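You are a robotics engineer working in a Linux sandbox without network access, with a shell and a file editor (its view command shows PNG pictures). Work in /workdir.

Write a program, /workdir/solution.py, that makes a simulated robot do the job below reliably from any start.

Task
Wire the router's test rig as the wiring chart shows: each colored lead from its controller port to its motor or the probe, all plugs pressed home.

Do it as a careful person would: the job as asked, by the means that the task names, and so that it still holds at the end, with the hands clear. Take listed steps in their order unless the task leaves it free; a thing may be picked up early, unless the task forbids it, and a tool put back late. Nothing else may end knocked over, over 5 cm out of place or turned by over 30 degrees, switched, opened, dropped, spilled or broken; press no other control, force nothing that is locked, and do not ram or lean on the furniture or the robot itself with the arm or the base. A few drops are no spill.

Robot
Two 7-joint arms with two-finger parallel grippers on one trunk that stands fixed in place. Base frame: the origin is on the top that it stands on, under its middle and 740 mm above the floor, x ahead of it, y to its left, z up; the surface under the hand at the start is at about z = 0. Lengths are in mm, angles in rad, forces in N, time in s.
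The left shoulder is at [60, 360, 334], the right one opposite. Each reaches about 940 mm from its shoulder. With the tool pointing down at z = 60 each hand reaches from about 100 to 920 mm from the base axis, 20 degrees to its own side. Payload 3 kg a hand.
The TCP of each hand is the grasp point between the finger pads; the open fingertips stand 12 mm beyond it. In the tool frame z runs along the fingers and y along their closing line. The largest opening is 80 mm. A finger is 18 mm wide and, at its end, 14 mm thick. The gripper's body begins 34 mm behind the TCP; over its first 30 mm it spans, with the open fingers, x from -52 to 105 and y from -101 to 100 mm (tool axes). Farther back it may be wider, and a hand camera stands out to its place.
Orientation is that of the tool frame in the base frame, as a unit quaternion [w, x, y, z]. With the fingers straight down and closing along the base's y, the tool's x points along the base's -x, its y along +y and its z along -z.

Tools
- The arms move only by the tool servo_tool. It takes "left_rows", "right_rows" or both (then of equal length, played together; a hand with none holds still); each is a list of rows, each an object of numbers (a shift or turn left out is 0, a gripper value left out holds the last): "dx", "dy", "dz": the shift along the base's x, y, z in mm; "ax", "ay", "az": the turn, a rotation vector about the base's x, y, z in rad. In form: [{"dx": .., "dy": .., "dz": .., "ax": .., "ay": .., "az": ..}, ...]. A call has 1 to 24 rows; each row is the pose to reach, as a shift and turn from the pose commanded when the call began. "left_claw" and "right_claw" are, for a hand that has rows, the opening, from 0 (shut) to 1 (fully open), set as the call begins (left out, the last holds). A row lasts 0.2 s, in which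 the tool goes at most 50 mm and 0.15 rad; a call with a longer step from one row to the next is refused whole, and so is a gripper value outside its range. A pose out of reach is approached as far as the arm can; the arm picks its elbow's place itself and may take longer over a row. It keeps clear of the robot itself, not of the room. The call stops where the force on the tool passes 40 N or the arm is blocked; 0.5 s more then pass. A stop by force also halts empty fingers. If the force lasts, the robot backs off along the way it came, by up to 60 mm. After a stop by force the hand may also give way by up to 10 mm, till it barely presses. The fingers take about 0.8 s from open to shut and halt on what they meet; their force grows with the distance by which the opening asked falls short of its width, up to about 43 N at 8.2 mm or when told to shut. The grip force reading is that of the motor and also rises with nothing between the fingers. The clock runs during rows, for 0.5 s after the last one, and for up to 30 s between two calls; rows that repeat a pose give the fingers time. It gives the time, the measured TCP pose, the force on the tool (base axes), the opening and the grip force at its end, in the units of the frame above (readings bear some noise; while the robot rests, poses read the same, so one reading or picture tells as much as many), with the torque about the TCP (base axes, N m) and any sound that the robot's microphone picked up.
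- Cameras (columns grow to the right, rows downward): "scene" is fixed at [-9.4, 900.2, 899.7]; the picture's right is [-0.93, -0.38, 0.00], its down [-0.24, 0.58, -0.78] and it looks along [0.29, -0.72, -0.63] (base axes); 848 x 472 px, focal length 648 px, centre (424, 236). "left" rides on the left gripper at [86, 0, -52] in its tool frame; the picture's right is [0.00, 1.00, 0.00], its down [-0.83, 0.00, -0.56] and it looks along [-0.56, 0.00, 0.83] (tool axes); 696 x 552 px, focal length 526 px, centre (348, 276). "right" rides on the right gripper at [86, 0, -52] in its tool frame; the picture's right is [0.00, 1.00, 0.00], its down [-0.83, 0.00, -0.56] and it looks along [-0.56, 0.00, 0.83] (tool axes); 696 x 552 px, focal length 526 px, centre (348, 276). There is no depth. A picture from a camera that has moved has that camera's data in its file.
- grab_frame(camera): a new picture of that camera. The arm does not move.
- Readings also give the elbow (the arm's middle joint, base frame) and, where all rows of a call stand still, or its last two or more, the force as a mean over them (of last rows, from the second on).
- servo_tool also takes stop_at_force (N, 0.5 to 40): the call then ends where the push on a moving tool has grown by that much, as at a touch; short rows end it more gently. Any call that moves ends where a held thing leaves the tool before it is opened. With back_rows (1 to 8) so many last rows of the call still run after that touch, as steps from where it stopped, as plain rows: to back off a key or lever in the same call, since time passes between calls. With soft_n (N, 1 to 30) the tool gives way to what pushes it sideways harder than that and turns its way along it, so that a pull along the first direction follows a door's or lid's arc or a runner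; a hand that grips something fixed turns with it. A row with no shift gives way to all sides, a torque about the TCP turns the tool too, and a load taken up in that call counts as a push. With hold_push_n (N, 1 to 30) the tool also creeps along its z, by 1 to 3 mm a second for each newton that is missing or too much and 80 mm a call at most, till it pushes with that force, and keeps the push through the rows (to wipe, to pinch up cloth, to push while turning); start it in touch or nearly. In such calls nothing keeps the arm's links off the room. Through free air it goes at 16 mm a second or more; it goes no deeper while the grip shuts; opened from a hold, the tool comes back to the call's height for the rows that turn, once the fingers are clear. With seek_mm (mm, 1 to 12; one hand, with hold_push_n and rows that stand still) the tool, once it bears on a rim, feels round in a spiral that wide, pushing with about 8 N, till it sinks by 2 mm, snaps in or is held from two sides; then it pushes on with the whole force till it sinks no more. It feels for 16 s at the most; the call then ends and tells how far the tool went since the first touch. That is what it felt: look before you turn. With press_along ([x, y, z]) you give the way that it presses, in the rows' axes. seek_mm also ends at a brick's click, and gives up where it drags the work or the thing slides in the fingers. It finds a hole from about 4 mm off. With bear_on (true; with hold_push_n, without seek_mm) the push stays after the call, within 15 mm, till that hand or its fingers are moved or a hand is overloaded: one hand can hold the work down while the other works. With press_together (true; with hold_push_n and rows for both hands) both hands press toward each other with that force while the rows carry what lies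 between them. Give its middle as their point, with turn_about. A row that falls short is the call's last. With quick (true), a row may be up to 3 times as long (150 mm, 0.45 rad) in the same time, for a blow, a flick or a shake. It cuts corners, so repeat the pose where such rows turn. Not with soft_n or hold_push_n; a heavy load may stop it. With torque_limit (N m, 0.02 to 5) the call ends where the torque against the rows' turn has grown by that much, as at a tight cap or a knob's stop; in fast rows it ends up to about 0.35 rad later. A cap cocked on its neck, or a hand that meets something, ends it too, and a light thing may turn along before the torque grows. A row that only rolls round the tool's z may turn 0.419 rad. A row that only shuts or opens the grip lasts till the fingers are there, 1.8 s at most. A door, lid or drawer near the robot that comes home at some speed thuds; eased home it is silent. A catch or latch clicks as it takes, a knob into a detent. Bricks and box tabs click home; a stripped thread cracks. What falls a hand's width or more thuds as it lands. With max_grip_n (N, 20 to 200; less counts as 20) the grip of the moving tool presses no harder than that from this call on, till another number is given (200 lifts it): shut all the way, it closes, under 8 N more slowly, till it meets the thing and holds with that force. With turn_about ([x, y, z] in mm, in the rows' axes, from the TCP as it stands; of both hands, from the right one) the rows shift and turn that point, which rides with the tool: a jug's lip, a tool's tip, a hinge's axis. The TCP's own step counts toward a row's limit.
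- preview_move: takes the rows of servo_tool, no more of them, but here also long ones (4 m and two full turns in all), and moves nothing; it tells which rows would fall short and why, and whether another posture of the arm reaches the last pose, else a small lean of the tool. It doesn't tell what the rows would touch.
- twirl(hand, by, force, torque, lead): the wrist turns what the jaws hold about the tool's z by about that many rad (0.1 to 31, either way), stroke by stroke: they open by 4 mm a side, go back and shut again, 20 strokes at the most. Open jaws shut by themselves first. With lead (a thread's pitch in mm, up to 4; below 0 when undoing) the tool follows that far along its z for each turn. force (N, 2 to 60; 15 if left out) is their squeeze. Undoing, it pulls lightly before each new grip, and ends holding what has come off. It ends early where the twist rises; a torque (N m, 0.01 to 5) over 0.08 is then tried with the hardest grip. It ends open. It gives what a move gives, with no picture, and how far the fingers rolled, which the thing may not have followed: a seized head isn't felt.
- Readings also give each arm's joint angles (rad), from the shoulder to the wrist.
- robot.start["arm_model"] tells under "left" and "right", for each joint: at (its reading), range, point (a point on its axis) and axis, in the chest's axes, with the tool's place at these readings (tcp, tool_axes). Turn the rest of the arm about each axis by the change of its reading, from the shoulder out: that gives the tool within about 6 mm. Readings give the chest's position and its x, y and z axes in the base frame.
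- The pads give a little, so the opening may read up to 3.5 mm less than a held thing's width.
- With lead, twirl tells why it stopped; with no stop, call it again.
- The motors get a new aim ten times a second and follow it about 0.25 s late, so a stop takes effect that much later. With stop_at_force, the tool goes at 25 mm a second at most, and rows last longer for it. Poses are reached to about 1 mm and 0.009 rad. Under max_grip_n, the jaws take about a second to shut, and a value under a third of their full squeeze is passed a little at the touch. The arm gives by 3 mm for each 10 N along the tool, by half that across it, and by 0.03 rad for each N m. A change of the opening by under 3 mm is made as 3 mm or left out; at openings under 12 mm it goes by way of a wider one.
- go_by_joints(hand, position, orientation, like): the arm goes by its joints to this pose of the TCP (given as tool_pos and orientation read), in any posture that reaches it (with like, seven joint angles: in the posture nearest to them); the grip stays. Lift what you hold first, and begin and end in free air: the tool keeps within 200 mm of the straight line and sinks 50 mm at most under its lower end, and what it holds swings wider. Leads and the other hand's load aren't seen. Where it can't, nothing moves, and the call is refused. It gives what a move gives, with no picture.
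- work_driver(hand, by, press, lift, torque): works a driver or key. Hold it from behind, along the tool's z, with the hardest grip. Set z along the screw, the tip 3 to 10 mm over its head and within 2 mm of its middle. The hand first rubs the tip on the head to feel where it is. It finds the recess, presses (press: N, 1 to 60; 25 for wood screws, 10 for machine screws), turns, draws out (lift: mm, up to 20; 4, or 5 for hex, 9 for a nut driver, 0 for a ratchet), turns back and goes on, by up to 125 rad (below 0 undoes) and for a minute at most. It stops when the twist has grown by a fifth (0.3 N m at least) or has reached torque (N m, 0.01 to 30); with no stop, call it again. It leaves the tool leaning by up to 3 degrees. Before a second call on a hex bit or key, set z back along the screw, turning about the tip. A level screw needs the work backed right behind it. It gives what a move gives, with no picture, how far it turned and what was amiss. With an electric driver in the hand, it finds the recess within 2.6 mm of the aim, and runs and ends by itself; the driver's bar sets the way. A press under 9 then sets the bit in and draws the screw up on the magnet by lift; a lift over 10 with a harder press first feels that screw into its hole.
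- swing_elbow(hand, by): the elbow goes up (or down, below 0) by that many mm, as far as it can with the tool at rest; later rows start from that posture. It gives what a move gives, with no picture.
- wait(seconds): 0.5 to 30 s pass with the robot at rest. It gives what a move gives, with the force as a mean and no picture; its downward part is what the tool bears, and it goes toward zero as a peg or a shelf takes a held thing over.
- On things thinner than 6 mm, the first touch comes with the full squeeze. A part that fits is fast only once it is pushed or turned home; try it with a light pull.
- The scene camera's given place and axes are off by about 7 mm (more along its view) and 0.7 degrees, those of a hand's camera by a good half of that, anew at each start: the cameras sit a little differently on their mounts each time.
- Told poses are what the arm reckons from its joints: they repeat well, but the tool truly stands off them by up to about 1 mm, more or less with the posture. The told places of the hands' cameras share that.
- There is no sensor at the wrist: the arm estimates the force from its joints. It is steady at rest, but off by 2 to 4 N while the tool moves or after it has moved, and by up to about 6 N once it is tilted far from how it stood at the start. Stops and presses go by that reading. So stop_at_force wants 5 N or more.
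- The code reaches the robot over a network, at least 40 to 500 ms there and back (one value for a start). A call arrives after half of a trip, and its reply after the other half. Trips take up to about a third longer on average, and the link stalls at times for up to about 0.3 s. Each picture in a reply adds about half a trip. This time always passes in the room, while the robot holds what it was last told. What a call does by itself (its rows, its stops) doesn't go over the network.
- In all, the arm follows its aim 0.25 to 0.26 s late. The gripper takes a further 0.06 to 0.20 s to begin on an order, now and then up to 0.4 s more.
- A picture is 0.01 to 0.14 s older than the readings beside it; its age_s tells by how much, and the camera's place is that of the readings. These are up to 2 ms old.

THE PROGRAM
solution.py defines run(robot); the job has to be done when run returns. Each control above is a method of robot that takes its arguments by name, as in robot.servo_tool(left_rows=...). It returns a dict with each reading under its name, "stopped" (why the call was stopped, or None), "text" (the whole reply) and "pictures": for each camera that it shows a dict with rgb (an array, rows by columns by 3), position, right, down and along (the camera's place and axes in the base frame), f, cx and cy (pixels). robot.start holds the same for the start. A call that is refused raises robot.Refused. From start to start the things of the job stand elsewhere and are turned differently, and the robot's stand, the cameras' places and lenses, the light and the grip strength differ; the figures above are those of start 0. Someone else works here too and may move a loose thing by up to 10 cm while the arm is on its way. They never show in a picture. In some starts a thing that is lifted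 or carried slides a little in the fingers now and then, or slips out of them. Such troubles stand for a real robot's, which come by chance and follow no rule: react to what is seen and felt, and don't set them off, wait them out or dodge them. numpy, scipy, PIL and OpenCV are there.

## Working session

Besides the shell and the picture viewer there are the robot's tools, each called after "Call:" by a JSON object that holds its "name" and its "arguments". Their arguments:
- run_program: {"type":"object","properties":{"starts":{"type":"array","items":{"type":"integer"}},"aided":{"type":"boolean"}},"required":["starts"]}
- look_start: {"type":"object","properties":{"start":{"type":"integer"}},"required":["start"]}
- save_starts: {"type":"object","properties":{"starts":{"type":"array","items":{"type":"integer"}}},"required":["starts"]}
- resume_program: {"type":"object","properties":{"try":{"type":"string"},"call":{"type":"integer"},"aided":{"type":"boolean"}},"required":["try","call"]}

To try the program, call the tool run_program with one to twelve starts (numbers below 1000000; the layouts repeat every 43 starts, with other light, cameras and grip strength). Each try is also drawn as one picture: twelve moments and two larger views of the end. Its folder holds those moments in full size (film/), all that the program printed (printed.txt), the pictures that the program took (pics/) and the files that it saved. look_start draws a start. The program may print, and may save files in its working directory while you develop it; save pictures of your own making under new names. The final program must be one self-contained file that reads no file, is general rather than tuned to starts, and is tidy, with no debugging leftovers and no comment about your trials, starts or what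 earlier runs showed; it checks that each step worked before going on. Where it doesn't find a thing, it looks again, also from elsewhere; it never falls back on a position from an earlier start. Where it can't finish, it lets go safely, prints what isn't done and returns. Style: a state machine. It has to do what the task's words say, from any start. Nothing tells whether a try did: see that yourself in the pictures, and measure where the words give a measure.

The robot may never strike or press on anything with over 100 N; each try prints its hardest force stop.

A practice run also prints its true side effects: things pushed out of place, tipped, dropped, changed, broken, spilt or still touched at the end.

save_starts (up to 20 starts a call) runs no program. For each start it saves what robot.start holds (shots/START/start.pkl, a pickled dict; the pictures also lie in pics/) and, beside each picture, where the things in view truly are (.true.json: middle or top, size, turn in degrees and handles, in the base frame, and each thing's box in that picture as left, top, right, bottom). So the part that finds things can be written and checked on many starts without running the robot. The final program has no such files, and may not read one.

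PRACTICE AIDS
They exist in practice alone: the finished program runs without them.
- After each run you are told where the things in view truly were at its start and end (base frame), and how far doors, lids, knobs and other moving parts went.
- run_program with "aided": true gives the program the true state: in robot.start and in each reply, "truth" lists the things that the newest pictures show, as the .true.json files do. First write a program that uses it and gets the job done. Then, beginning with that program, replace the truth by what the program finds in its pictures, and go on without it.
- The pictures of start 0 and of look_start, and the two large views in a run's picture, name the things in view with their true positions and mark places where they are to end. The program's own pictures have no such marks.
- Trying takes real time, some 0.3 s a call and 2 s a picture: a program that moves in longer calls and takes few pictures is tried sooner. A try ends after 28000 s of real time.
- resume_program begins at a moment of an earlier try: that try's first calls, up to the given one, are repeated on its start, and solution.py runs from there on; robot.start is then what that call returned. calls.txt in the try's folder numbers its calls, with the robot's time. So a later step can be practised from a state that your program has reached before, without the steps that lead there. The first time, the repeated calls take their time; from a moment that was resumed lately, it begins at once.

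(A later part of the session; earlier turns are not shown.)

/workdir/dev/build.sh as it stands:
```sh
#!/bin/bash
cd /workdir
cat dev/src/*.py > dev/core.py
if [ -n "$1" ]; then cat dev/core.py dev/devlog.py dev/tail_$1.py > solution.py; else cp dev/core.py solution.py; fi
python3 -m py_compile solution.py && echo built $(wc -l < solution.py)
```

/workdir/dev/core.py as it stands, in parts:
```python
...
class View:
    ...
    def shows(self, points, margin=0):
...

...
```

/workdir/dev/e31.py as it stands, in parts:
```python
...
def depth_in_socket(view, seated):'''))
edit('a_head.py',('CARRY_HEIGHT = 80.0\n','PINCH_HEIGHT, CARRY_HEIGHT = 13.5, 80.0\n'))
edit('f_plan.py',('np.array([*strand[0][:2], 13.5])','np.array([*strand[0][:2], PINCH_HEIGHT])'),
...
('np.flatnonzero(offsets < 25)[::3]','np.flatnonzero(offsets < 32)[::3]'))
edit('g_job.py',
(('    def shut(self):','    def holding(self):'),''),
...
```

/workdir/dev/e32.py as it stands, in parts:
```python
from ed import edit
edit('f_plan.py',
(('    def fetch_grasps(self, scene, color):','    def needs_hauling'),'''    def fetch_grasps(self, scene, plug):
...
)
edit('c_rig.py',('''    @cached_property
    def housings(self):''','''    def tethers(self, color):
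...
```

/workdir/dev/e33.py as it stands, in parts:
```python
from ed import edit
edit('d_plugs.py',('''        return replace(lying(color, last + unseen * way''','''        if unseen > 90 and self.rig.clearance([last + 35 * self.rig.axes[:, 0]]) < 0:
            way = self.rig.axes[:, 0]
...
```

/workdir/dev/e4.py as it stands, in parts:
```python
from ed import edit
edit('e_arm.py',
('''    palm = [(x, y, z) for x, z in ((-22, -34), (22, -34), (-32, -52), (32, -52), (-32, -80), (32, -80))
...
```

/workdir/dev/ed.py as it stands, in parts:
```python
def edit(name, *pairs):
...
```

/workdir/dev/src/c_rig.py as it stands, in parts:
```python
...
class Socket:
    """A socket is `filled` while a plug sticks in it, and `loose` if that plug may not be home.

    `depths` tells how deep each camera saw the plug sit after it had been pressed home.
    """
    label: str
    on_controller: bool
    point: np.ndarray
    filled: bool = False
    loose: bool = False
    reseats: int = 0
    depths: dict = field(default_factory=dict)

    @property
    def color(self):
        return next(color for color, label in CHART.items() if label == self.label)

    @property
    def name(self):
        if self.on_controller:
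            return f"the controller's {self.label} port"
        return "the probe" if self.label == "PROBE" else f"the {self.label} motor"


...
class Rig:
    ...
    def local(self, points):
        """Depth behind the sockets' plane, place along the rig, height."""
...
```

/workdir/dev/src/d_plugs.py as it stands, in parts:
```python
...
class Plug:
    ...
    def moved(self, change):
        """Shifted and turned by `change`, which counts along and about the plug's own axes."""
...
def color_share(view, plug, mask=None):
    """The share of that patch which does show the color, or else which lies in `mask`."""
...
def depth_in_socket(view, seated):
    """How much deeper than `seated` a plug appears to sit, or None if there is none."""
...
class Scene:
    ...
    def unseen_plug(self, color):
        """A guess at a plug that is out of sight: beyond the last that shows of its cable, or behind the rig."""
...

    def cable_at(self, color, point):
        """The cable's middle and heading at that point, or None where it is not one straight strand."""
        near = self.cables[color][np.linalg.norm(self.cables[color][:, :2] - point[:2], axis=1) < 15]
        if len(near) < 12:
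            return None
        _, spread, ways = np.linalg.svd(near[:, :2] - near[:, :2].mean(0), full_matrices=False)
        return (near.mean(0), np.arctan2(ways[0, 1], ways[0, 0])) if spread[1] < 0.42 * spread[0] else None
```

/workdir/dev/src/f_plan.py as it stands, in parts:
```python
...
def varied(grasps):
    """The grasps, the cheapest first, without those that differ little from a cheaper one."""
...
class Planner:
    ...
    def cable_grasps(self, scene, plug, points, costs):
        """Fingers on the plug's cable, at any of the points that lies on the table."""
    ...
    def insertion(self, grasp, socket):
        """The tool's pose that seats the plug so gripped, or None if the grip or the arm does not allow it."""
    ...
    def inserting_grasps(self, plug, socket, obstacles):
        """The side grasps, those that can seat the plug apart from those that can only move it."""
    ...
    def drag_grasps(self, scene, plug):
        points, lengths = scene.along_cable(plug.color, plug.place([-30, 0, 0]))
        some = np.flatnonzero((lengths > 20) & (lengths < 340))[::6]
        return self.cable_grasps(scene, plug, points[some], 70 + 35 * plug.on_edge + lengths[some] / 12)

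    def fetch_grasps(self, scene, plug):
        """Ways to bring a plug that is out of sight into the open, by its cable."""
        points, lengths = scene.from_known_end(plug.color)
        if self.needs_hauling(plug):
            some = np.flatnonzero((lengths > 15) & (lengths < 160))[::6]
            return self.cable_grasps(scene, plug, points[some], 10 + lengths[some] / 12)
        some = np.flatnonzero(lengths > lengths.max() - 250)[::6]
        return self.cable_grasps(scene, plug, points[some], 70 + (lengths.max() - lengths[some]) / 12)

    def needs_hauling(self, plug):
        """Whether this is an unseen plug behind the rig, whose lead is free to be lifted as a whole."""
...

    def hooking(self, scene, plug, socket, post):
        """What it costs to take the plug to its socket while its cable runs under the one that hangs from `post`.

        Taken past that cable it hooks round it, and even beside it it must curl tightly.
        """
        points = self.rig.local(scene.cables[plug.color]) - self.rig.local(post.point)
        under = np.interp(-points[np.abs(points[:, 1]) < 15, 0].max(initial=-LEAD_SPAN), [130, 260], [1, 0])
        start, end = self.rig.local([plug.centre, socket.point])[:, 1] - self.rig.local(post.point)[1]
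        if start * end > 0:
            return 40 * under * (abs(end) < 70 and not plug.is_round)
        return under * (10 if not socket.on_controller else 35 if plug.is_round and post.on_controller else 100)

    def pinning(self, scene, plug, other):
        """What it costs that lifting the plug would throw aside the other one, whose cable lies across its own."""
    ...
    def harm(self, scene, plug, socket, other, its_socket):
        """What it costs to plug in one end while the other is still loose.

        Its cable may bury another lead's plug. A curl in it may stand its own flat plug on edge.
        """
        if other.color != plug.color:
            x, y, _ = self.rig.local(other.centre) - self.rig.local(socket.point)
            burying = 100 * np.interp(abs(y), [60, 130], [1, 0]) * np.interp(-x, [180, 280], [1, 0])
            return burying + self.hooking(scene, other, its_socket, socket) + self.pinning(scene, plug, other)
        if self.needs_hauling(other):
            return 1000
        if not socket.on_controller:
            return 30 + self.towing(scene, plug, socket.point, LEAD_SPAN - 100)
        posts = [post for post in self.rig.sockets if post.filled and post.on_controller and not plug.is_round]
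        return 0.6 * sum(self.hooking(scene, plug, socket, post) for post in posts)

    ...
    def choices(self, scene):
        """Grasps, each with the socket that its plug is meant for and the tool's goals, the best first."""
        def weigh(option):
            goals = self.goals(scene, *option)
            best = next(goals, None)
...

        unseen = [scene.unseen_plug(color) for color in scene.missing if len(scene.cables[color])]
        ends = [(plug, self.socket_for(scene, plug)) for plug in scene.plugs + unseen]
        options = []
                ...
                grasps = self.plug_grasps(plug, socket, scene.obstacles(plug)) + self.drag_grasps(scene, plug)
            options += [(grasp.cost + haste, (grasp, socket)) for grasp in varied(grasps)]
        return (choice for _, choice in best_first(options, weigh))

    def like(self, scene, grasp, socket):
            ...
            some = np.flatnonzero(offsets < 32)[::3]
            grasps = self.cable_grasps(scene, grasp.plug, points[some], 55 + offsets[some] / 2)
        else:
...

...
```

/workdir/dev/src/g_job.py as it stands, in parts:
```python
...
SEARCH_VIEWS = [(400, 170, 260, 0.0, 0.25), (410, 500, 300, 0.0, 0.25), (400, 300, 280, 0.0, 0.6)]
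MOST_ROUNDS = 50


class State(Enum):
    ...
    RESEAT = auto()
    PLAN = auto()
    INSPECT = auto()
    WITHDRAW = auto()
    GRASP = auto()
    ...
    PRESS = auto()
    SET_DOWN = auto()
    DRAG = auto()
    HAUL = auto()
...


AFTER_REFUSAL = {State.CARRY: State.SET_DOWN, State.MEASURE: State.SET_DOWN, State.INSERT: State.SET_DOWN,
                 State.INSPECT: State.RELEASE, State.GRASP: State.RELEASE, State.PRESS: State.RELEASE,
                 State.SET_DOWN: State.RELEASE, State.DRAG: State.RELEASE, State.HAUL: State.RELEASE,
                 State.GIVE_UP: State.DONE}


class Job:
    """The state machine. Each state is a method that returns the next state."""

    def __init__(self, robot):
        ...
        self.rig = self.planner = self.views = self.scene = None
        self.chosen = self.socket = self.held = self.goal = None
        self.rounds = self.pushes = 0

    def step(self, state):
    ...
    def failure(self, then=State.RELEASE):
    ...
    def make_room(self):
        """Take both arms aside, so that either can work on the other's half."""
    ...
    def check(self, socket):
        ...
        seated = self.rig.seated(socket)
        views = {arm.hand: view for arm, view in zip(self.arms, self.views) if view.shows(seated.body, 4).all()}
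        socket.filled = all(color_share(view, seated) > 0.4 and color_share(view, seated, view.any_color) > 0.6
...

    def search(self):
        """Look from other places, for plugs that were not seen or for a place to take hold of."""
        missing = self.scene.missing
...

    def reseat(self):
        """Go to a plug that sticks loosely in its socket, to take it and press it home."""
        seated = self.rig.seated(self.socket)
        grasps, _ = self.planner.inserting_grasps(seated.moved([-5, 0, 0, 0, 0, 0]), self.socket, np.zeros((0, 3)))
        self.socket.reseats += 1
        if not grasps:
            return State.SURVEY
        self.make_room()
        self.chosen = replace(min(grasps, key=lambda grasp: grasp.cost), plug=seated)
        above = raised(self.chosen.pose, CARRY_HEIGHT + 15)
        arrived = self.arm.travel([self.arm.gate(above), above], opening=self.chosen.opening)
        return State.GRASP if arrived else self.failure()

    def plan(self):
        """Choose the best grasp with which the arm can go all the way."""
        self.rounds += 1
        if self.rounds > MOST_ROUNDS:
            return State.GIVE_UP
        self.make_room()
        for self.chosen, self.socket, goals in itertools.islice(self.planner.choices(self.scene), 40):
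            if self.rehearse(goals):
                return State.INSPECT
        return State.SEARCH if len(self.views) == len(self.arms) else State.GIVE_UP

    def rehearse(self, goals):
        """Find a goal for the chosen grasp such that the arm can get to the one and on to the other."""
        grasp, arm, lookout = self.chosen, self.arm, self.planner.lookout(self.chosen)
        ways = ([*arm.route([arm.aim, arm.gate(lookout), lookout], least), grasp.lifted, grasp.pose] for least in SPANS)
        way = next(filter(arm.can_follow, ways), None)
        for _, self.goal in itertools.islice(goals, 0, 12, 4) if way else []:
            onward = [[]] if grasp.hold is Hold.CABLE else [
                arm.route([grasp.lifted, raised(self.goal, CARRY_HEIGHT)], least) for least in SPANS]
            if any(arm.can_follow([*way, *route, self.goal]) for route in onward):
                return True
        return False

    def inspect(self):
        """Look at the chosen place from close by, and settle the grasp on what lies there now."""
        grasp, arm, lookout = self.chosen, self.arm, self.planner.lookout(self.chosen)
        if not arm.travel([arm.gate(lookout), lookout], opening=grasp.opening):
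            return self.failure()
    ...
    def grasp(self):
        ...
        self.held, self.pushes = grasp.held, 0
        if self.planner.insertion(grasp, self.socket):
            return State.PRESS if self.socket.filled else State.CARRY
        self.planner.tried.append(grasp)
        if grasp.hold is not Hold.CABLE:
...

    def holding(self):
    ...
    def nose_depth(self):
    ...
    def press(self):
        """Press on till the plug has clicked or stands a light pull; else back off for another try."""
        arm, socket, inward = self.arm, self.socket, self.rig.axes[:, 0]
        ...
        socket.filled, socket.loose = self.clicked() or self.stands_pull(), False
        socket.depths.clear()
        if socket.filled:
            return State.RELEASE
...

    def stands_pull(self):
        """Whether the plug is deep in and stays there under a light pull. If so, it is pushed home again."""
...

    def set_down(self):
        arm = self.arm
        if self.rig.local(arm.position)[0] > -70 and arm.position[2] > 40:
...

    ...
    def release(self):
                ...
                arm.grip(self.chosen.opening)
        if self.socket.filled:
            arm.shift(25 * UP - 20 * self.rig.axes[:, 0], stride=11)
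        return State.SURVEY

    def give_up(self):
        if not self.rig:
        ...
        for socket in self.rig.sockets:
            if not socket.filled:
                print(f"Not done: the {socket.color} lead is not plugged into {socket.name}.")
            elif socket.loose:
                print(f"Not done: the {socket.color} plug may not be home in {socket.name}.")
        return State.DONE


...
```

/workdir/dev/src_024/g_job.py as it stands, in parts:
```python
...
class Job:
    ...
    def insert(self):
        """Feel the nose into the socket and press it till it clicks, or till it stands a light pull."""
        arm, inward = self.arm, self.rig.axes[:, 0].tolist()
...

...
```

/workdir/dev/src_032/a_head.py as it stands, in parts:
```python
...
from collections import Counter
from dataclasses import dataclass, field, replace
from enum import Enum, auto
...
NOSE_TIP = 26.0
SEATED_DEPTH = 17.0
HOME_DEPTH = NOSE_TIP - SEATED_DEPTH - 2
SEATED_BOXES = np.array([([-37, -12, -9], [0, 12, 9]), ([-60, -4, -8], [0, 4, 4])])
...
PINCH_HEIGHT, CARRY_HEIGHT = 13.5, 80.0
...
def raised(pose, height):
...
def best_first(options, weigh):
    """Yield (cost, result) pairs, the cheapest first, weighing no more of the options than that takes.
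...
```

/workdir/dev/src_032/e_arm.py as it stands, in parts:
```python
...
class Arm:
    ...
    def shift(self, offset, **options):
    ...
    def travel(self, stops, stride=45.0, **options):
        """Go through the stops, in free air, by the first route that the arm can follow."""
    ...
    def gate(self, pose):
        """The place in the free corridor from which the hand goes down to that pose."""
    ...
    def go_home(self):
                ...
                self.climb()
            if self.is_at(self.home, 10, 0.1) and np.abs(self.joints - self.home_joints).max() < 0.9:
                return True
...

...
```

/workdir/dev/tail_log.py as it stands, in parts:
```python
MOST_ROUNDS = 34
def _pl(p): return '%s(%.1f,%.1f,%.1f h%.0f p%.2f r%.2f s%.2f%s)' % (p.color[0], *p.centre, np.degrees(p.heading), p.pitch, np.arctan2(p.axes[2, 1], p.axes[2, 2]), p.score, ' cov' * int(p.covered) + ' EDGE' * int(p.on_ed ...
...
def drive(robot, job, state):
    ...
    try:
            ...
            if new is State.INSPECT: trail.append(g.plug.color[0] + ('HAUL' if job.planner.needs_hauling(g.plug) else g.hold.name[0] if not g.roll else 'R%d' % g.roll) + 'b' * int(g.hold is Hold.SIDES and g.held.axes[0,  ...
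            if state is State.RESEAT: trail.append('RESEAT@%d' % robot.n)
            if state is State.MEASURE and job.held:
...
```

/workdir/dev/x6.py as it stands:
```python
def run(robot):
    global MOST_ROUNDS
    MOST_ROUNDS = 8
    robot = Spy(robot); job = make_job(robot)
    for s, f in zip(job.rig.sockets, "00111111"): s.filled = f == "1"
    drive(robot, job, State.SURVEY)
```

```bash
cd /workdir/dev && cp -r src src_033 && python3 - <<'E'
from ed import edit
edit('a_head.py',("HOME_DEPTH = NOSE_TIP - SEATED_DEPTH - 2","HOME_DEPTH = NOSE_TIP - SEATED_DEPTH - 1.5"))
edit('c_rig.py',
("""    `depths` tells how deep each camera saw the plug sit after it had been pressed home.
""","""    `gap` is how far out it was last seen to sit. `reseats` and `unplugs` count how often it was seen to.
"""),
("""    reseats: int = 0
    depths: dict = field(default_factory=dict)
""","""    gap: float = 0.0
    reseats: int = 0
    unplugs: int = 0
"""))
edit('a_head.py',("dataclass, field, replace","dataclass, replace"))
edit('e_arm.py',("np.abs(self.joints - self.home_joints).max() < 0.9","np.abs(self.joints - self.home_joints).max() < 0.47"))
edit('f_plan.py',
("""        some = np.flatnonzero((lengths > 20) & (lengths < 340))[::6]
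        return self.cable_grasps(scene, plug, points[some], 70 + 35 * plug.on_edge + lengths[some] / 12)
""","""        some = np.flatnonzero((lengths > 20) & (lengths < 480))[::6]
        costs = self.pinch_cost(plug) + np.interp(lengths[some], [0, 340, 480], [0, 28, 90])
        return self.cable_grasps(scene, plug, points[some], costs)
"""),
("""            return self.cable_grasps(scene, plug, points[some], 10 + lengths[some] / 12)
        some = np.flatnonzero(lengths > lengths.max() - 250)[::6]
        return self.cable_grasps(scene, plug, points[some], 70 + (lengths.max() - lengths[some]) / 12)
""","""        else:
            lengths = lengths.max() - lengths
            some = np.flatnonzero(lengths < 250)[::6]
        return self.cable_grasps(scene, plug, points[some], self.pinch_cost(plug) + lengths[some] / 12)

    def pinch_cost(self, plug):
        return 10 if self.needs_hauling(plug) else 70 + 35 * plug.on_edge
"""),
("points[some], 55 + offsets[some] / 2)","points[some], self.pinch_cost(grasp.plug) - 15 + offsets[some] / 2)"),
("""            x, y, _ = self.rig.local(other.centre) - self.rig.local(socket.point)
            burying = 100 * np.interp(abs(y), [60, 130], [1, 0]) * np.interp(-x, [180, 280], [1, 0])
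            return burying + self.hooking(scene, other, its_socket, socket) + self.pinning(scene, plug, other)
""","""            return (self.burying(other, socket) + self.hooking(scene, other, its_socket, socket)
                    + self.pinning(scene, plug, other))
"""),
("""    def hooking(self, scene""","""    def burying(self, plug, socket):
        \"\"\"What it costs that this plug comes to lie under the socket's cable, or even under its plug.\"\"\"
        x, y, _ = self.rig.local(plug.centre) - self.rig.local(socket.point)
        return (100 * np.interp(abs(y), [60, 130], [1, 0]) * np.interp(-x, [180, 280], [1, 0])
                + 150 * (abs(y) < 55 and -100 < x < 0))

    def hooking(self, scene"""),
("""        unseen = [scene.unseen_plug(color) for color in scene.missing if len(scene.cables[color])]
        ends =""","""        unseen = scene.unseen_plugs()
        ends ="""),
("""            options += [(grasp.cost + haste, (grasp, socket)) for grasp in varied(grasps)]
        return (choice for _, choice in best_first(options, weigh))
""","""            options += [(grasp.cost + haste + 300 * socket.unplugs, (grasp, socket)) for grasp in varied(grasps)]
        return (choice for _, choice in best_first(options, weigh))

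    def in_the_way(self, scene):
        \"\"\"The socket whose plug most hinders a loose one, by burying it or by holding its lead fast.\"\"\"
        def hindrance(socket):
            return max((self.burying(plug, socket) + (socket.color == plug.color) * (60 + 100 * plug.on_edge)
                        for plug in scene.plugs + scene.unseen_plugs()), default=0)

        sockets = [socket for socket in self.rig.sockets if socket.filled and socket.unplugs < 2 and hindrance(socket)]
        return max(sockets, key=lambda socket: hindrance(socket) / (1 + 3 * socket.unplugs), default=None)
"""))
edit('d_plugs.py',
("""    def cable_at(self""","""    def unseen_plugs(self):
        return [self.unseen_plug(color) for color in self.missing if len(self.cables[color])]

    def cable_at(self"""))
edit('g_job.py',
("MOST_ROUNDS = 50\n","MOST_ROUNDS, MOST_VAIN_ROUNDS = 60, 8\n"),
("    PLAN = auto()\n","    PLAN = auto()\n    CLEAR_WAY = auto()\n"),
("    SET_DOWN = auto()\n","    PULL_OUT = auto()\n    SET_DOWN = auto()\n"),
(("AFTER_REFUSAL = {","\n\nclass Job"),"""AFTER_REFUSAL = {State.CARRY: State.SET_DOWN, State.MEASURE: State.SET_DOWN, State.INSERT: State.SET_DOWN,
                 State.INSPECT: State.RELEASE, State.GRASP: State.RELEASE, State.PRESS: State.RELEASE,
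                 State.PULL_OUT: State.RELEASE, State.SET_DOWN: State.RELEASE, State.DRAG: State.RELEASE,
                 State.HAUL: State.RELEASE, State.GIVE_UP: State.DONE}
"""),
("""        self.chosen = self.socket = self.held = self.goal = None
        self.rounds = self.pushes = 0
""","""        self.chosen = self.socket = self.held = self.goal = self.after_grasp = None
        self.rounds = self.vain_rounds = self.pushes = 0
"""),
(("        views = {arm.hand: view for arm","\n    def search"),"""        views = [view for view in self.views if view.shows(seated.body, 4).all()]
        socket.filled = all(color_share(view, seated) > 0.4 and color_share(view, seated, view.any_color) > 0.6
                            for view in views)
        socket.gap = min((-depth for view in views if (depth := depth_in_socket(view, seated)) is not None), default=0)
        socket.loose = socket.filled and (socket.loose or socket.gap > 2)
"""),
(("    def reseat(self):","    def rehearse"),'''    def reseat(self):
        """Go to a plug that sticks loosely in its socket, to press it home."""
        self.socket.reseats += 1
        return self.approach(State.PRESS)

    def clear_way(self):
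        """Go to a plug that is home but hinders the rest of the work, to take it out till that is done."""
        self.socket, self.vain_rounds = self.planner.in_the_way(self.scene), 0
        self.planner.tried.clear()
        if not self.socket:
            return State.SURVEY
        self.socket.unplugs += 1
        self.socket.loose = True
        return self.approach(State.PULL_OUT)

    def approach(self, after_grasp):
        """Bring a hand over the plug that sticks in the socket."""
        seated = self.rig.seated(self.socket)
        grasps, _ = self.planner.inserting_grasps(seated.moved([-5, 0, 0, 0, 0, 0]), self.socket, np.zeros((0, 3)))
        if not grasps:
            return State.SURVEY
        self.make_room()
        self.after_grasp = after_grasp
        self.chosen = min(grasps, key=lambda grasp: grasp.cost)
        self.chosen.plug = seated.moved([-max(self.socket.gap, 0), 0, 0, 0, 0, 0])
        above = raised(self.chosen.pose, CARRY_HEIGHT + 15)
        arrived = self.arm.travel([self.arm.gate(above), above], opening=self.chosen.opening)
        return State.GRASP if arrived else self.failure()

    def plan(self):
        """Choose the best grasp with which the arm can go all the way."""
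        self.rounds += 1
        self.vain_rounds += 1
        if self.rounds > MOST_ROUNDS:
            return State.GIVE_UP
        if self.vain_rounds > MOST_VAIN_ROUNDS:
            return State.CLEAR_WAY
        self.make_room()
        for self.chosen, self.socket, goals in itertools.islice(self.planner.choices(self.scene), 40):
            if self.rehearse(goals):
                return State.INSPECT
        if len(self.views) == len(self.arms):
            return State.SEARCH
        return State.CLEAR_WAY if self.planner.in_the_way(self.scene) else State.GIVE_UP

'''),
("""        if self.planner.insertion(grasp, self.socket):
            return State.PRESS if self.socket.filled else State.CARRY
""","""        if self.socket.filled:
            return self.after_grasp
        if self.planner.insertion(grasp, self.socket):
            return State.CARRY
"""),
('''stands a light pull; else back off for another try."""''','''stands a light pull."""'''),
(("        socket.depths.clear()\n        if socket.filled:","    def stands_pull"),'''        if not socket.filled:
            return State.PULL_OUT
        self.vain_rounds = 0
        return State.RELEASE

'''),
("""    def set_down(self):
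""",'''    def pull_out(self):
        """Draw the plug straight back. After a first push that failed there is another try."""
        arm, socket = self.arm, self.socket
        arm.aim = arm.position, arm.axes
        is_out = arm.shift(-(self.nose_depth() + 20) * self.rig.axes[:, 0], stride=4, stop_at_force=30)
        socket.filled = socket.loose = not (is_out and self.holding())
        if socket.filled:
            return self.failure()
        return State.MEASURE if self.pushes == 1 else self.failure(State.SET_DOWN)

    def set_down(self):
'''))
E
sed -i "s/^MOST_ROUNDS = 34/MOST_ROUNDS = 40/; s/            if state is State.RESEAT: trail.append('RESEAT@%d' % robot.n)/            if state in (State.RESEAT, State.CLEAR_WAY): trail.append('%s(%s)@%d' % (state.name, job.socket and job.socket.color[0] + 'mc'[job.socket.on_controller], robot.n))/" tail_log.py
sed -i 's/unseen=\[sc.unseen_plug(c).*/unseen=sc.unseen_plugs()/' t_order.py
./build.sh log; cat rs.sh; tail -12 ../runs/033_start96/log.txt | cut -c1-200;  grep -n "== SURVEY" ../runs/033_start96/log.txt | tail -2; grep -n "== SURVEY" ../runs/032_start44/log.txt | tr '\n' ' '; grep TRAIL ../runs/032_start44/log.txt
```

```text
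built 1850
#!/bin/bash
# rs.sh RUN FILLED ROUNDS : solution.py that goes on from SURVEY
cat > /workdir/dev/x6.py <<P
def run(robot):
    global MOST_ROUNDS
    MOST_ROUNDS = $3
    robot = Spy(robot); job = make_job(robot)
    for s, f in zip(job.rig.sockets, "$2"): s.filled = f == "1"
    drive(robot, job, State.SURVEY)
P
/workdir/dev/exp.sh $1 x6.py
   #500 pic right
   #501 servo t=803.4 l n=6 [413.6, 374.6, 380.2] F [0.7, -0.6, -0.1] w 32.0 j [1.0, -1.4, -0.9, 2.7, -0.8, 1.3, -2.5]   
   #501 servo t=803.4 r n=6 [415.1, -375.4, 379.8] F [-1.0, 0.1, 1.5] w 32.0 j [0.9, -1.3, -0.9, 2.7, -0.7, 1.2, -2.6]   
  scene r(425,-221 h-101 s0.9)  filled 01111111
  truth g(458,305,46 h0 t91) g(458,-4,46 h-1 t90) y(457,-107,47 h-4 t86) y(458,-240,46 h0 t90) r(458,48,46 h1 t90) r(427,-221,8 h79 t90) b(458,180,46 h-1 t89) b(458,-56,45 h0 t91)
== PLAN call 501
   #502 servo t=805.3 l n=6 [400.9, 620.8, 399.8] F [0.5, -0.9, 0.7] w 32.0 j [0.8, -1.2, -1.0, 2.3, -1.0, 1.6, -2.4]   
   #502 servo t=805.3 r n=6 [400.1, -620.3, 400.4] F [-0.4, 1.5, -0.7] w 32.0 j [0.7, -1.0, -1.0, 2.3, -0.8, 1.5, -2.5]   
== GIVE_UP call 502
   #504 servo t=808.5 l n=11 [415.5, 375.2, 380.0] F [0.1, 1.0, 2.5] w 32.0 j [1.0, -1.4, -0.9, 2.6, -0.8, 1.3, -2.5]   
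   #506 servo t=811.3 r n=11 [415.5, -375.3, 379.9] F [-0.7, 1.7, -0.1] w 32.0 j [0.9, -1.3, -0.9, 2.7, -0.7, 1.2, -2.6]   
TRAIL  bE bSbx+ yEx ySbx+ ?@138 yEx!GRAS@149 ?@161 rE ?@192 rSbx+ rEx!WITH@229 yEx ySbx+ bCx bCx ?g@345 bSx+ ?@376 gCx ?@406 gSbx+ ?@438 gCx ?@469 gSx+ ?@501 | t=811.3 real 1343
624:== SURVEY call 458
671:== SURVEY call 490
33:== SURVEY call 21 68:== SURVEY call 44 106:== SURVEY call 72 137:== SURVEY call 98 167:== SURVEY call 124 196:== SURVEY call 149 235:== SURVEY call 178 274:== SURVEY call 207 303:== SURVEY call 232 333:== SURVEY call 258 371:== SURVEY call 286 400:== SURVEY call 308 436:== SURVEY call 340 472:== SURVEY call 372 511:== SURVEY call 401 542:== SURVEY call 428 575:== SURVEY call 457 607:== SURVEY call 483 646:== SURVEY call 512 672:== SURVEY call 533 696:== SURVEY call 551 723:== SURVEY call 572 748:== SURVEY call 591 787:== SURVEY call 620 811:== SURVEY call 638 842:== SURVEY call 664 880:== SURVEY call 691 919:== SURVEY call 720 962:== SURVEY call 755 993:== SURVEY call 781 1023:== SURVEY call 807 1058:== SURVEY call 837 1080:== SURVEY call 853 TRAIL  ySbx+ rSbx+ bEx gEx bE bSbx+ bSbx+ rE rE rS+ yCx gE yEx ySx+ gEx gE gCx gSbx+ gEx gE!GRAS@551 gEx!GRAS@571 gE!GRAS@590 gSbx!WITH@607 gEx!GRAS@619 gS!GRAS@638 gE ?@676 bCx bSx+ gSbx!WITH@736 gExe gR-1 gR1 gR-1 gR1!GRAS@853 | t=1475.6 real 2236
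```

```bash
cd /workdir/dev && ./rs.sh 033_start96 01111111 14 && python3 t_plan.py 4 033_start96:490
```

```text
built
033_start96 490 [] 01111111
   red [ 426. -221.]   X  CABLE  back left [329.  78.] 149 -> [283. 108.] 267 5.5s
   red [ 426. -221.]   X  CABLE   right [329.  78.] 150 -> [283. 108.] 267 5.5s
   red [ 426. -221.]   X  CABLE   left [333.  62.] 238 -> [283.  92.] 291 5.5s
```

Call:
{"name": "resume_program", "arguments": {"try": "033_start96", "call": 490, "aided": true}}

```text
start 96: the program ran to its end; ended at 1210 s after 171 calls; force stops 0; side effects: none; picture: runs/034_start96/film.png
truly, at the start (base frame, mm): green lead middle [204.0, -76.0, 3.0]; green plug middle [203.0, 231.0, 8.0], turned 0.0 degrees; yellow lead middle [429.0, -32.0, 4.0]; yellow plug middle [462.0, 274.0, 7.0], turned 1.0 degrees; yellow plug middle [397.0, -338.0, 7.0], turned 173.0 degrees; red lead middle [447.0, 74.0, 3.0]; red plug middle [427.0, 380.0, 8.0], turned 1.0 degrees; red plug middle [456.0, -232.0, 8.0], turned -177.0 degrees; blue lead middle [372.0, -100.0, 3.0]; blue plug middle [436.0, 201.0, 12.0], turned -14.0 degrees; wiring chart middle [716.0, 84.0, 133.0], turned -91.0 degrees
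truly, at the end (base frame, mm): green lead middle [313.0, 151.0, 21.0]; green plug middle [458.0, 305.0, 46.0], turned -90.0 degrees; green plug middle [458.0, -3.0, 46.0], turned -91.0 degrees; yellow lead middle [376.0, -84.0, 24.0]; yellow plug middle [457.0, -105.0, 47.0], turned -97.0 degrees; yellow plug middle [458.0, -240.0, 46.0], turned -90.0 degrees; red lead middle [390.0, 55.0, 14.0]; red plug middle [414.0, 33.0, 15.0], turned -122.0 degrees; red plug middle [458.0, -167.0, 8.0], turned -2.0 degrees; blue lead middle [311.0, 66.0, 17.0]; blue plug middle [458.0, 180.0, 46.0], turned -91.0 degrees; blue plug middle [458.0, -56.0, 45.0], turned -90.0 degrees
drive
    if state in (State.PLAN, State.INSPECT) and g and new is not State.GIVE_UP and new is not State.SEARCH: log('  grasp', g.hold.name, g.arm.hand, _pl(g.plug), g.pose[0], 'lean %.2f cost %.0f' % (g.lean, g.cost), '->', job.socket.name, _truth(robot, g.plug.color) if state is State.INSPECT else '')
                                                                                                                                                                                                                            ^^^^^^^^^^^^^^^
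AttributeError: 'NoneType' object has no attribute 'name'

 ?@13 rC ?@37 rCx rEx rC rCx!WITH@109 rC rC rCx | t=1209.8 real 2017
```

```bash
cd /workdir/dev && sed -i 's/and g and new is not State.GIVE_UP and new is not State.SEARCH:/and g and new not in (State.GIVE_UP, State.SEARCH, State.CLEAR_WAY):/' tail_log.py && cp ../runs/033_start96/rig.pkl ../runs/034_start96/ && python3 seq.py 034_start96 && grep -n "scene\|grasp\|FAILED" ../runs/034_start96/log.txt | cut -c1-220
```

```text
9:  scene ['red'] filled 01111111
18:  scene r(425,-221 h-100 s0.9)  filled 01111111
24:  grasp CABLE left r(425.1,-221.3,5.8 h-100 p-0.06 r-0.06 s0.91) [329.04  77.21  13.5 ] lean 0.00 cost 150 -> the X motor 
28:  grasp CABLE left r(425.1,-221.3,5.8 h-100 p-0.06 r-0.06 s0.91) [335.16  93.84  14.57] lean 0.00 cost 63 -> the X motor r(458,48,46 h1 t90) r(427,-221,8 h79 t90)
45:  scene ['red'] filled 01111111
54:  scene r(426,-218 h-103 s0.9)  filled 01111111
60:  grasp CABLE right r(426.2,-218.9,6.2 h-103 p-0.03 r-0.05 s0.88) [352.55 120.05  13.5 ] lean 0.00 cost 121 -> the X motor 
65:  grasp CABLE right r(426.2,-218.9,6.2 h-103 p-0.03 r-0.05 s0.88) [345.2  114.63  13.5 ] lean 0.00 cost 67 -> the X motor r(456,47,46 h1 t90) r(428,-219,8 h77 t90)
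82:  scene r(446,-182 h-95 s0.9)  filled 01111111
87:  grasp ENDS left r(446.7,-182.9,7.5 h-95 p-0.00 r0.00 s0.92) [ 435.66 -182.03   21.6 ] lean 0.50 cost 47 -> the X motor 
92:  grasp ENDS left r(447.3,-185.6,7.5 h-96 p-0.00 r0.00 s0.95) [ 433.23 -184.21   19.66] lean 0.70 cost 60 -> the X motor r(456,50,45 h-6 t92) r(449,-184,8 h84 t90)
108:  scene r(444,-201 h-95 s0.8)  filled 01111111
114:  grasp CABLE left r(444.3,-201.9,6.8 h-95 p-0.19 r-0.09 s0.78) [355.43 127.62  13.5 ] lean 0.00 cost 113 -> the X motor 
118:  grasp CABLE left r(444.3,-201.9,6.8 h-95 p-0.19 r-0.09 s0.78) [352.54 125.34  13.5 ] lean 0.00 cost 71 -> the X motor r(456,50,45 h-6 t92) r(446,-204,8 h82 t91)
136:  scene r(456,-170 h-91 s0.9)  filled 01111111
142:  grasp CABLE right r(456.7,-171.0,7.1 h-91 p-0.01 r-0.05 s0.91) [286.33 102.33  13.5 ] lean 0.00 cost 136 -> the X motor 
147:  grasp CABLE right r(456.7,-171.0,7.1 h-91 p-0.01 r-0.05 s0.91) [286.33 102.33  13.5 ] lean 0.00 cost 136 -> the X motor r(455,50,45 h-5 t92) r(458,-172,8 h88 t90)
150:  FAILED in WITHDRAW
155:  grasp CABLE left r(456.7,-171.0,7.1 h-91 p-0.01 r-0.05 s0.91) [310.8  118.81  13.5 ] lean 0.00 cost 126 -> the X motor 
159:  grasp CABLE left r(456.7,-171.0,7.1 h-91 p-0.01 r-0.05 s0.91) [318.7   90.84  30.03] lean 0.00 cost 87 -> the X motor r(455,50,45 h-5 t92) r(458,-172,8 h88 t90)
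176:  scene r(456,-171 h-92 s0.9)  filled 01111111
182:  grasp CABLE left r(456.7,-171.4,7.1 h-92 p-0.00 r-0.05 s0.92) [289.11 124.55  13.5 ] lean 0.00 cost 146 -> the X motor 
187:  grasp CABLE left r(456.7,-171.4,7.1 h-92 p-0.00 r-0.05 s0.92) [293.15 126.93  13.5 ] lean 0.00 cost 86 -> the X motor r(455,52,46 h-10 t91) r(458,-173,8 h88 t90)
204:  scene r(456,-164 h-92 s0.9)  filled 01111111
210:  grasp CABLE right r(456.7,-164.3,7.1 h-92 p-0.00 r-0.06 s0.91) [320.57  81.36  13.5 ] lean 0.00 cost 170 -> the X motor 
215:  grasp CABLE right r(456.7,-164.3,7.1 h-92 p-0.00 r-0.06 s0.91) [349.68  93.43  30.99] lean 0.00 cost 114 -> the X motor r(455,53,45 h-12 t91) r(458,-166,8 h87 t90)
232:  scene r(456,-165 h-92 s0.9) r(415,28 h174 s0.2)  filled 01111011
237:    if state in (State.PLAN, State.INSPECT) and g and new is not State.GIVE_UP and new is not State.SEARCH: log('  grasp', g.hold.name, g.arm.hand, _pl(g.plug), g.pose[0], 'lean %.2f cost %.0f' % (g.lean, g.cost), '-
```

View /workdir/dev/g.png

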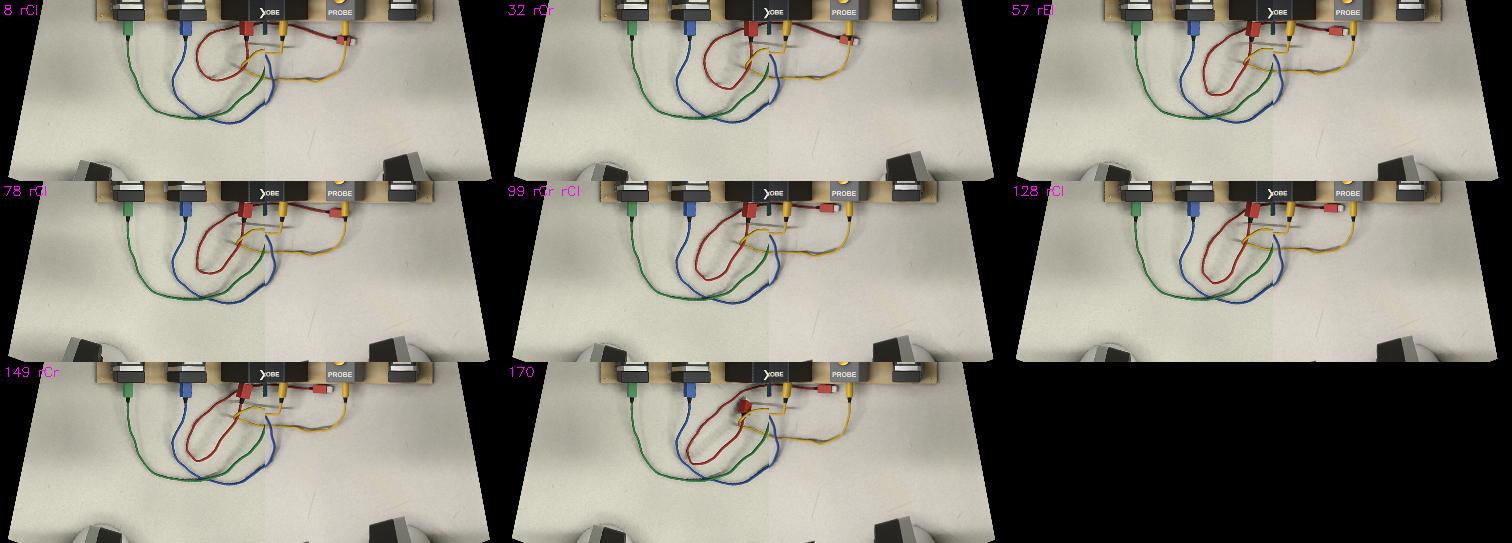

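```bash
cd /workdir/dev && python3 - <<'E'
from ed import edit
edit('f_plan.py',
("""        some = np.flatnonzero((lengths > 20) & (lengths < 480))[::6]
        costs = self.pinch_cost(plug) + np.interp(lengths[some], [0, 340, 480], [0, 28, 90])
        return self.cable_grasps(scene, plug, points[some], costs)
""","""        some = np.flatnonzero((lengths > 20) & (lengths < 340))[::6]
        return self.cable_grasps(scene, plug, points[some], self.pinch_cost(plug) + lengths[some] / 12)
"""))
E
./build.sh log && ./rs.sh 033_start96 01111111 14
```

```text
built 1849
built
```

Call:
{"name": "resume_program", "arguments": {"try": "033_start96", "call": 490, "aided": true}}

```text
start 96: the program ran to its end; ended at 1044 s after 166 calls; force stops 0; side effects: none; picture: runs/035_start96/film.png
truly, at the start (base frame, mm): green lead middle [204.0, -76.0, 3.0]; green plug middle [203.0, 231.0, 8.0], turned 0.0 degrees; yellow lead middle [429.0, -32.0, 4.0]; yellow plug middle [462.0, 274.0, 7.0], turned 1.0 degrees; yellow plug middle [397.0, -338.0, 7.0], turned 173.0 degrees; red lead middle [447.0, 74.0, 3.0]; red plug middle [427.0, 380.0, 8.0], turned 1.0 degrees; red plug middle [456.0, -232.0, 8.0], turned -177.0 degrees; blue lead middle [372.0, -100.0, 3.0]; blue plug middle [436.0, 201.0, 12.0], turned -14.0 degrees; wiring chart middle [716.0, 84.0, 133.0], turned -91.0 degrees
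truly, at the end (base frame, mm): green lead middle [313.0, 148.0, 21.0]; green plug middle [458.0, 305.0, 46.0], turned -90.0 degrees; green plug middle [458.0, -4.0, 46.0], turned -91.0 degrees; yellow lead middle [371.0, -84.0, 30.0]; yellow plug middle [457.0, -107.0, 47.0], turned -93.0 degrees; yellow plug middle [458.0, -240.0, 46.0], turned -94.0 degrees; red lead middle [378.0, -130.0, 23.0]; red plug middle [458.0, 48.0, 46.0], turned -89.0 degrees; red plug middle [458.0, -365.0, 46.0], turned 90.0 degrees; blue lead middle [311.0, 66.0, 16.0]; blue plug middle [458.0, 180.0, 46.0], turned -91.0 degrees; blue plug middle [458.0, -56.0, 45.0], turned -90.0 degrees
 ?@13 CLEAR_WAY(ym)@18!PULL@23 rEx rS+ ySx!INSP@98 ?@116 yCx ySx+ | t=1043.6 real 437
```

```bash
cd /workdir/dev && sed -n 22,42p ../runs/035_start96/log.txt | cut -c1-260; grep -A6 "INSPECT call 9" ../runs/035_start96/log.txt | cut -c1-400; grep "filled" ../runs/032_start44/log.txt | tail -14 | cut -c1-150; ./rs.sh 033_start148 00011000 2
```

```text
   #14 servo t=809.2 r n=6 [400.0, -620.2, 400.5] F [-0.3, 0.7, 0.9] w 32.0 j [-0.0, -0.6, -0.5, 2.4, -0.3, 1.2, -2.9]   
== CLEAR_WAY call 14
   #15 servo t=810.5 l n=1 [400.0, 619.9, 400.4] F [1.5, -0.5, 0.6] w 32.0 j [-0.0, -0.5, -0.5, 2.4, -0.3, 1.2, -2.9]   
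   #15 servo t=810.5 r n=1 [400.1, -620.0, 400.4] F [-0.3, 0.7, 0.9] w 32.0 j [-0.0, -0.6, -0.5, 2.4, -0.3, 1.2, -2.9]   
   #17 servo t=815.3 l n=20 [412.0, -157.8, 210.9] F [0.7, 0.8, 1.8] w 26.9 j [0.6, 0.4, 0.4, 2.0, -0.4, 0.8, -1.8]   
   #18 servo t=817.1 l n=6 [448.5, -239.3, 94.7] F [1.9, -0.3, 2.9] w 26.9 j [0.7, 0.8, 0.3, 1.6, -0.6, 0.8, -1.7]   
== GRASP call 18
   #19 servo t=817.8 l n=1 [448.7, -239.2, 94.8] F [1.7, -0.4, 3.3] w 26.9 j [0.7, 0.8, 0.3, 1.6, -0.6, 0.8, -1.7]   
   #20 servo t=819.4 l n=5 [448.8, -240.1, 70.6] F [1.2, -1.5, 2.8] w 26.9 j [0.7, 0.8, 0.3, 1.6, -0.6, 0.7, -1.7] {'stop_at_force': 12}  
   #21 servo t=821.5 l n=8 [449.1, -239.1, 53.6] F [0.8, 0.6, 3.2] w 26.9 j [0.8, 0.9, 0.3, 1.6, -0.6, 0.7, -1.7] {'stop_at_force': 6}  
   #22 servo t=822.7 l n=1 [448.0, -239.9, 54.1] F [0.4, -2.5, 2.9] w 13.6 j [0.8, 0.9, 0.3, 1.6, -0.6, 0.7, -1.7]   
== PULL_OUT call 22
   #23 servo t=824.6 l n=7 [421.2, -239.1, 53.7] F [2.7, 0.7, 1.9] w 13.6 j [0.8, 0.8, 0.3, 1.6, -0.7, 0.7, -1.7] {'stop_at_force': 30}  {'heard': 'pop'}
  FAILED in PULL_OUT
== SET_DOWN call 23
   #24 servo t=825.8 l n=3 [386.4, -238.9, 53.9] F [2.6, -1.2, 2.4] w 13.6 j [0.8, 0.8, 0.3, 1.7, -0.7, 0.7, -1.6]   
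   #25 servo t=826.7 l n=2 [386.1, -238.7, 69.7] F [1.1, -0.6, 1.0] w 13.6 j [0.8, 0.8, 0.3, 1.7, -0.7, 0.7, -1.6]   
   #28 servo t=830.8 l n=14 [360.4, -256.7, 70.4] F [1.6, 1.2, 3.3] w 13.6 j [0.5, 0.9, 0.7, 1.8, -0.8, 0.6, -2.9]   
   #29 servo t=832.0 l n=3 [360.6, -257.3, 25.8] F [0.9, -0.1, 1.6] w 13.6 j [0.5, 1.0, 0.6, 1.7, -0.9, 0.5, -2.9]   
   #30 servo t=833.6 l n=4 [360.5, -257.4, 15.5] F [0.7, -0.6, 2.2] w 13.6 j [0.6, 1.0, 0.6, 1.7, -0.9, 0.5, -2.8] {'stop_at_force': 6} stopped in row 4 (left hand): the force on the tool changed by as much as was asked; the commanded pose now li 
== RELEASE call 30
== INSPECT call 94
   #96 servo t=936.9 l n=20 [381.3, -177.0, 209.6] F [0.3, 0.3, 0.4] w 26.9 j [0.6, 0.3, 0.5, 2.0, -0.3, 0.6, -2.6]   
   #97 servo t=938.6 l n=6 [366.5, -261.7, 84.7] F [1.4, -1.1, 1.0] w 26.9 j [0.8, 0.7, 0.4, 1.8, -0.6, 0.5, -2.6]   
   #98 pic left
  FAILED in INSPECT
  grasp SIDES left y(368.3,-263.8,7.5 h-52 p-0.00 r0.00 s0.36 cov) [ 366.48 -261.42   16.  ] lean 0.20 cost 75 -> the probe y(457,-107,47 h-3 t87) y(368,-264,8 h-50 t90)
== RELEASE call 98
  scene g(337,189 h104 s0.6 cov)  filled 11111110
  scene g(333,192 h106 s0.4)  filled 11111110
  scene g(331,191 h109 s0.4)  filled 11111110
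  scene g(332,181 h115 s0.6 cov)  filled 11111110
  scene g(331,182 h114 s0.6 cov)  filled 11111110
  scene b(451,229 h-41 s0.7) ['green'] filled 11111100
  scene b(451,234 h-41 s0.9) g(336,307 h99 s0.6 cov)  filled 11111100
  scene b(385,214 h-30 s0.9) g(360,305 h88 s0.6)  filled 11111100
  scene g(361,305 h86 s0.6)  filled 11111110
  scene g(328,358 h85 s0.9 EDGE)  filled 11111110
  scene g(390,481 h77 s0.8 EDGE)  filled 11111110
  scene g(358,481 h92 s0.9 EDGE)  filled 11111110
  scene g(432,447 h73 s0.9 EDGE)  filled 11111110
  scene g(432,447 h73 s0.9 EDGE)  filled 11111110
built
```

Call:
{"name": "resume_program", "arguments": {"try": "033_start148", "call": 119, "aided": true}}

```text
start 148: the program ran to its end; ended at 364 s after 80 calls; force stops 0; side effects: none; picture: runs/036_start148/film.png
truly, at the start (base frame, mm): green lead middle [329.0, -141.0, 3.0]; green plug middle [317.0, 167.0, 8.0], turned 3.0 degrees; yellow lead middle [382.0, 4.0, 4.0]; yellow plug middle [373.0, 308.0, 7.0], turned 13.0 degrees; yellow plug middle [314.0, -293.0, 8.0], turned 159.0 degrees; red lead middle [343.0, -51.0, 3.0]; red plug middle [338.0, 256.0, 8.0], turned -2.0 degrees; blue lead middle [450.0, 83.0, 3.0]; blue plug middle [444.0, 391.0, 8.0], turned 1.0 degrees; blue plug middle [456.0, -225.0, 8.0], turned -179.0 degrees; wiring chart middle [722.0, 71.0, 133.0], turned -89.0 degrees; calculator middle [680.0, 530.0, 10.0], turned -102.0 degrees
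truly, at the end (base frame, mm): green lead middle [339.0, -1.0, 16.0]; green plug middle [307.0, 245.0, 8.0], turned 5.0 degrees; green plug middle [458.0, -4.0, 46.0], turned -90.0 degrees; yellow lead middle [357.0, -7.0, 12.0]; yellow plug middle [377.0, 295.0, 8.0], turned -2.0 degrees; yellow plug middle [458.0, -239.0, 46.0], turned -92.0 degrees; red lead middle [342.0, -117.0, 13.0]; red plug middle [458.0, 48.0, 47.0], turned -90.0 degrees; red plug middle [362.0, -403.0, 8.0], turned 172.0 degrees; blue lead middle [396.0, 147.0, 12.0]; blue plug middle [446.0, 436.0, 8.0], turned 9.0 degrees; blue plug middle [458.0, -56.0, 47.0], turned -90.0 degrees
Not done: the red lead is not plugged into the X motor.
Not done: the yellow lead is not plugged into the controller's PROBE port.
Not done: the blue lead is not plugged into the Z motor.
Not done: the green lead is not plugged into the Y motor.
 RESEAT(bc)@9+ ySbx+ rSbx+ | t=363.3 real 539
```

```bash
cd /workdir/dev && ./build.sh log
```

```text
built 1849
```

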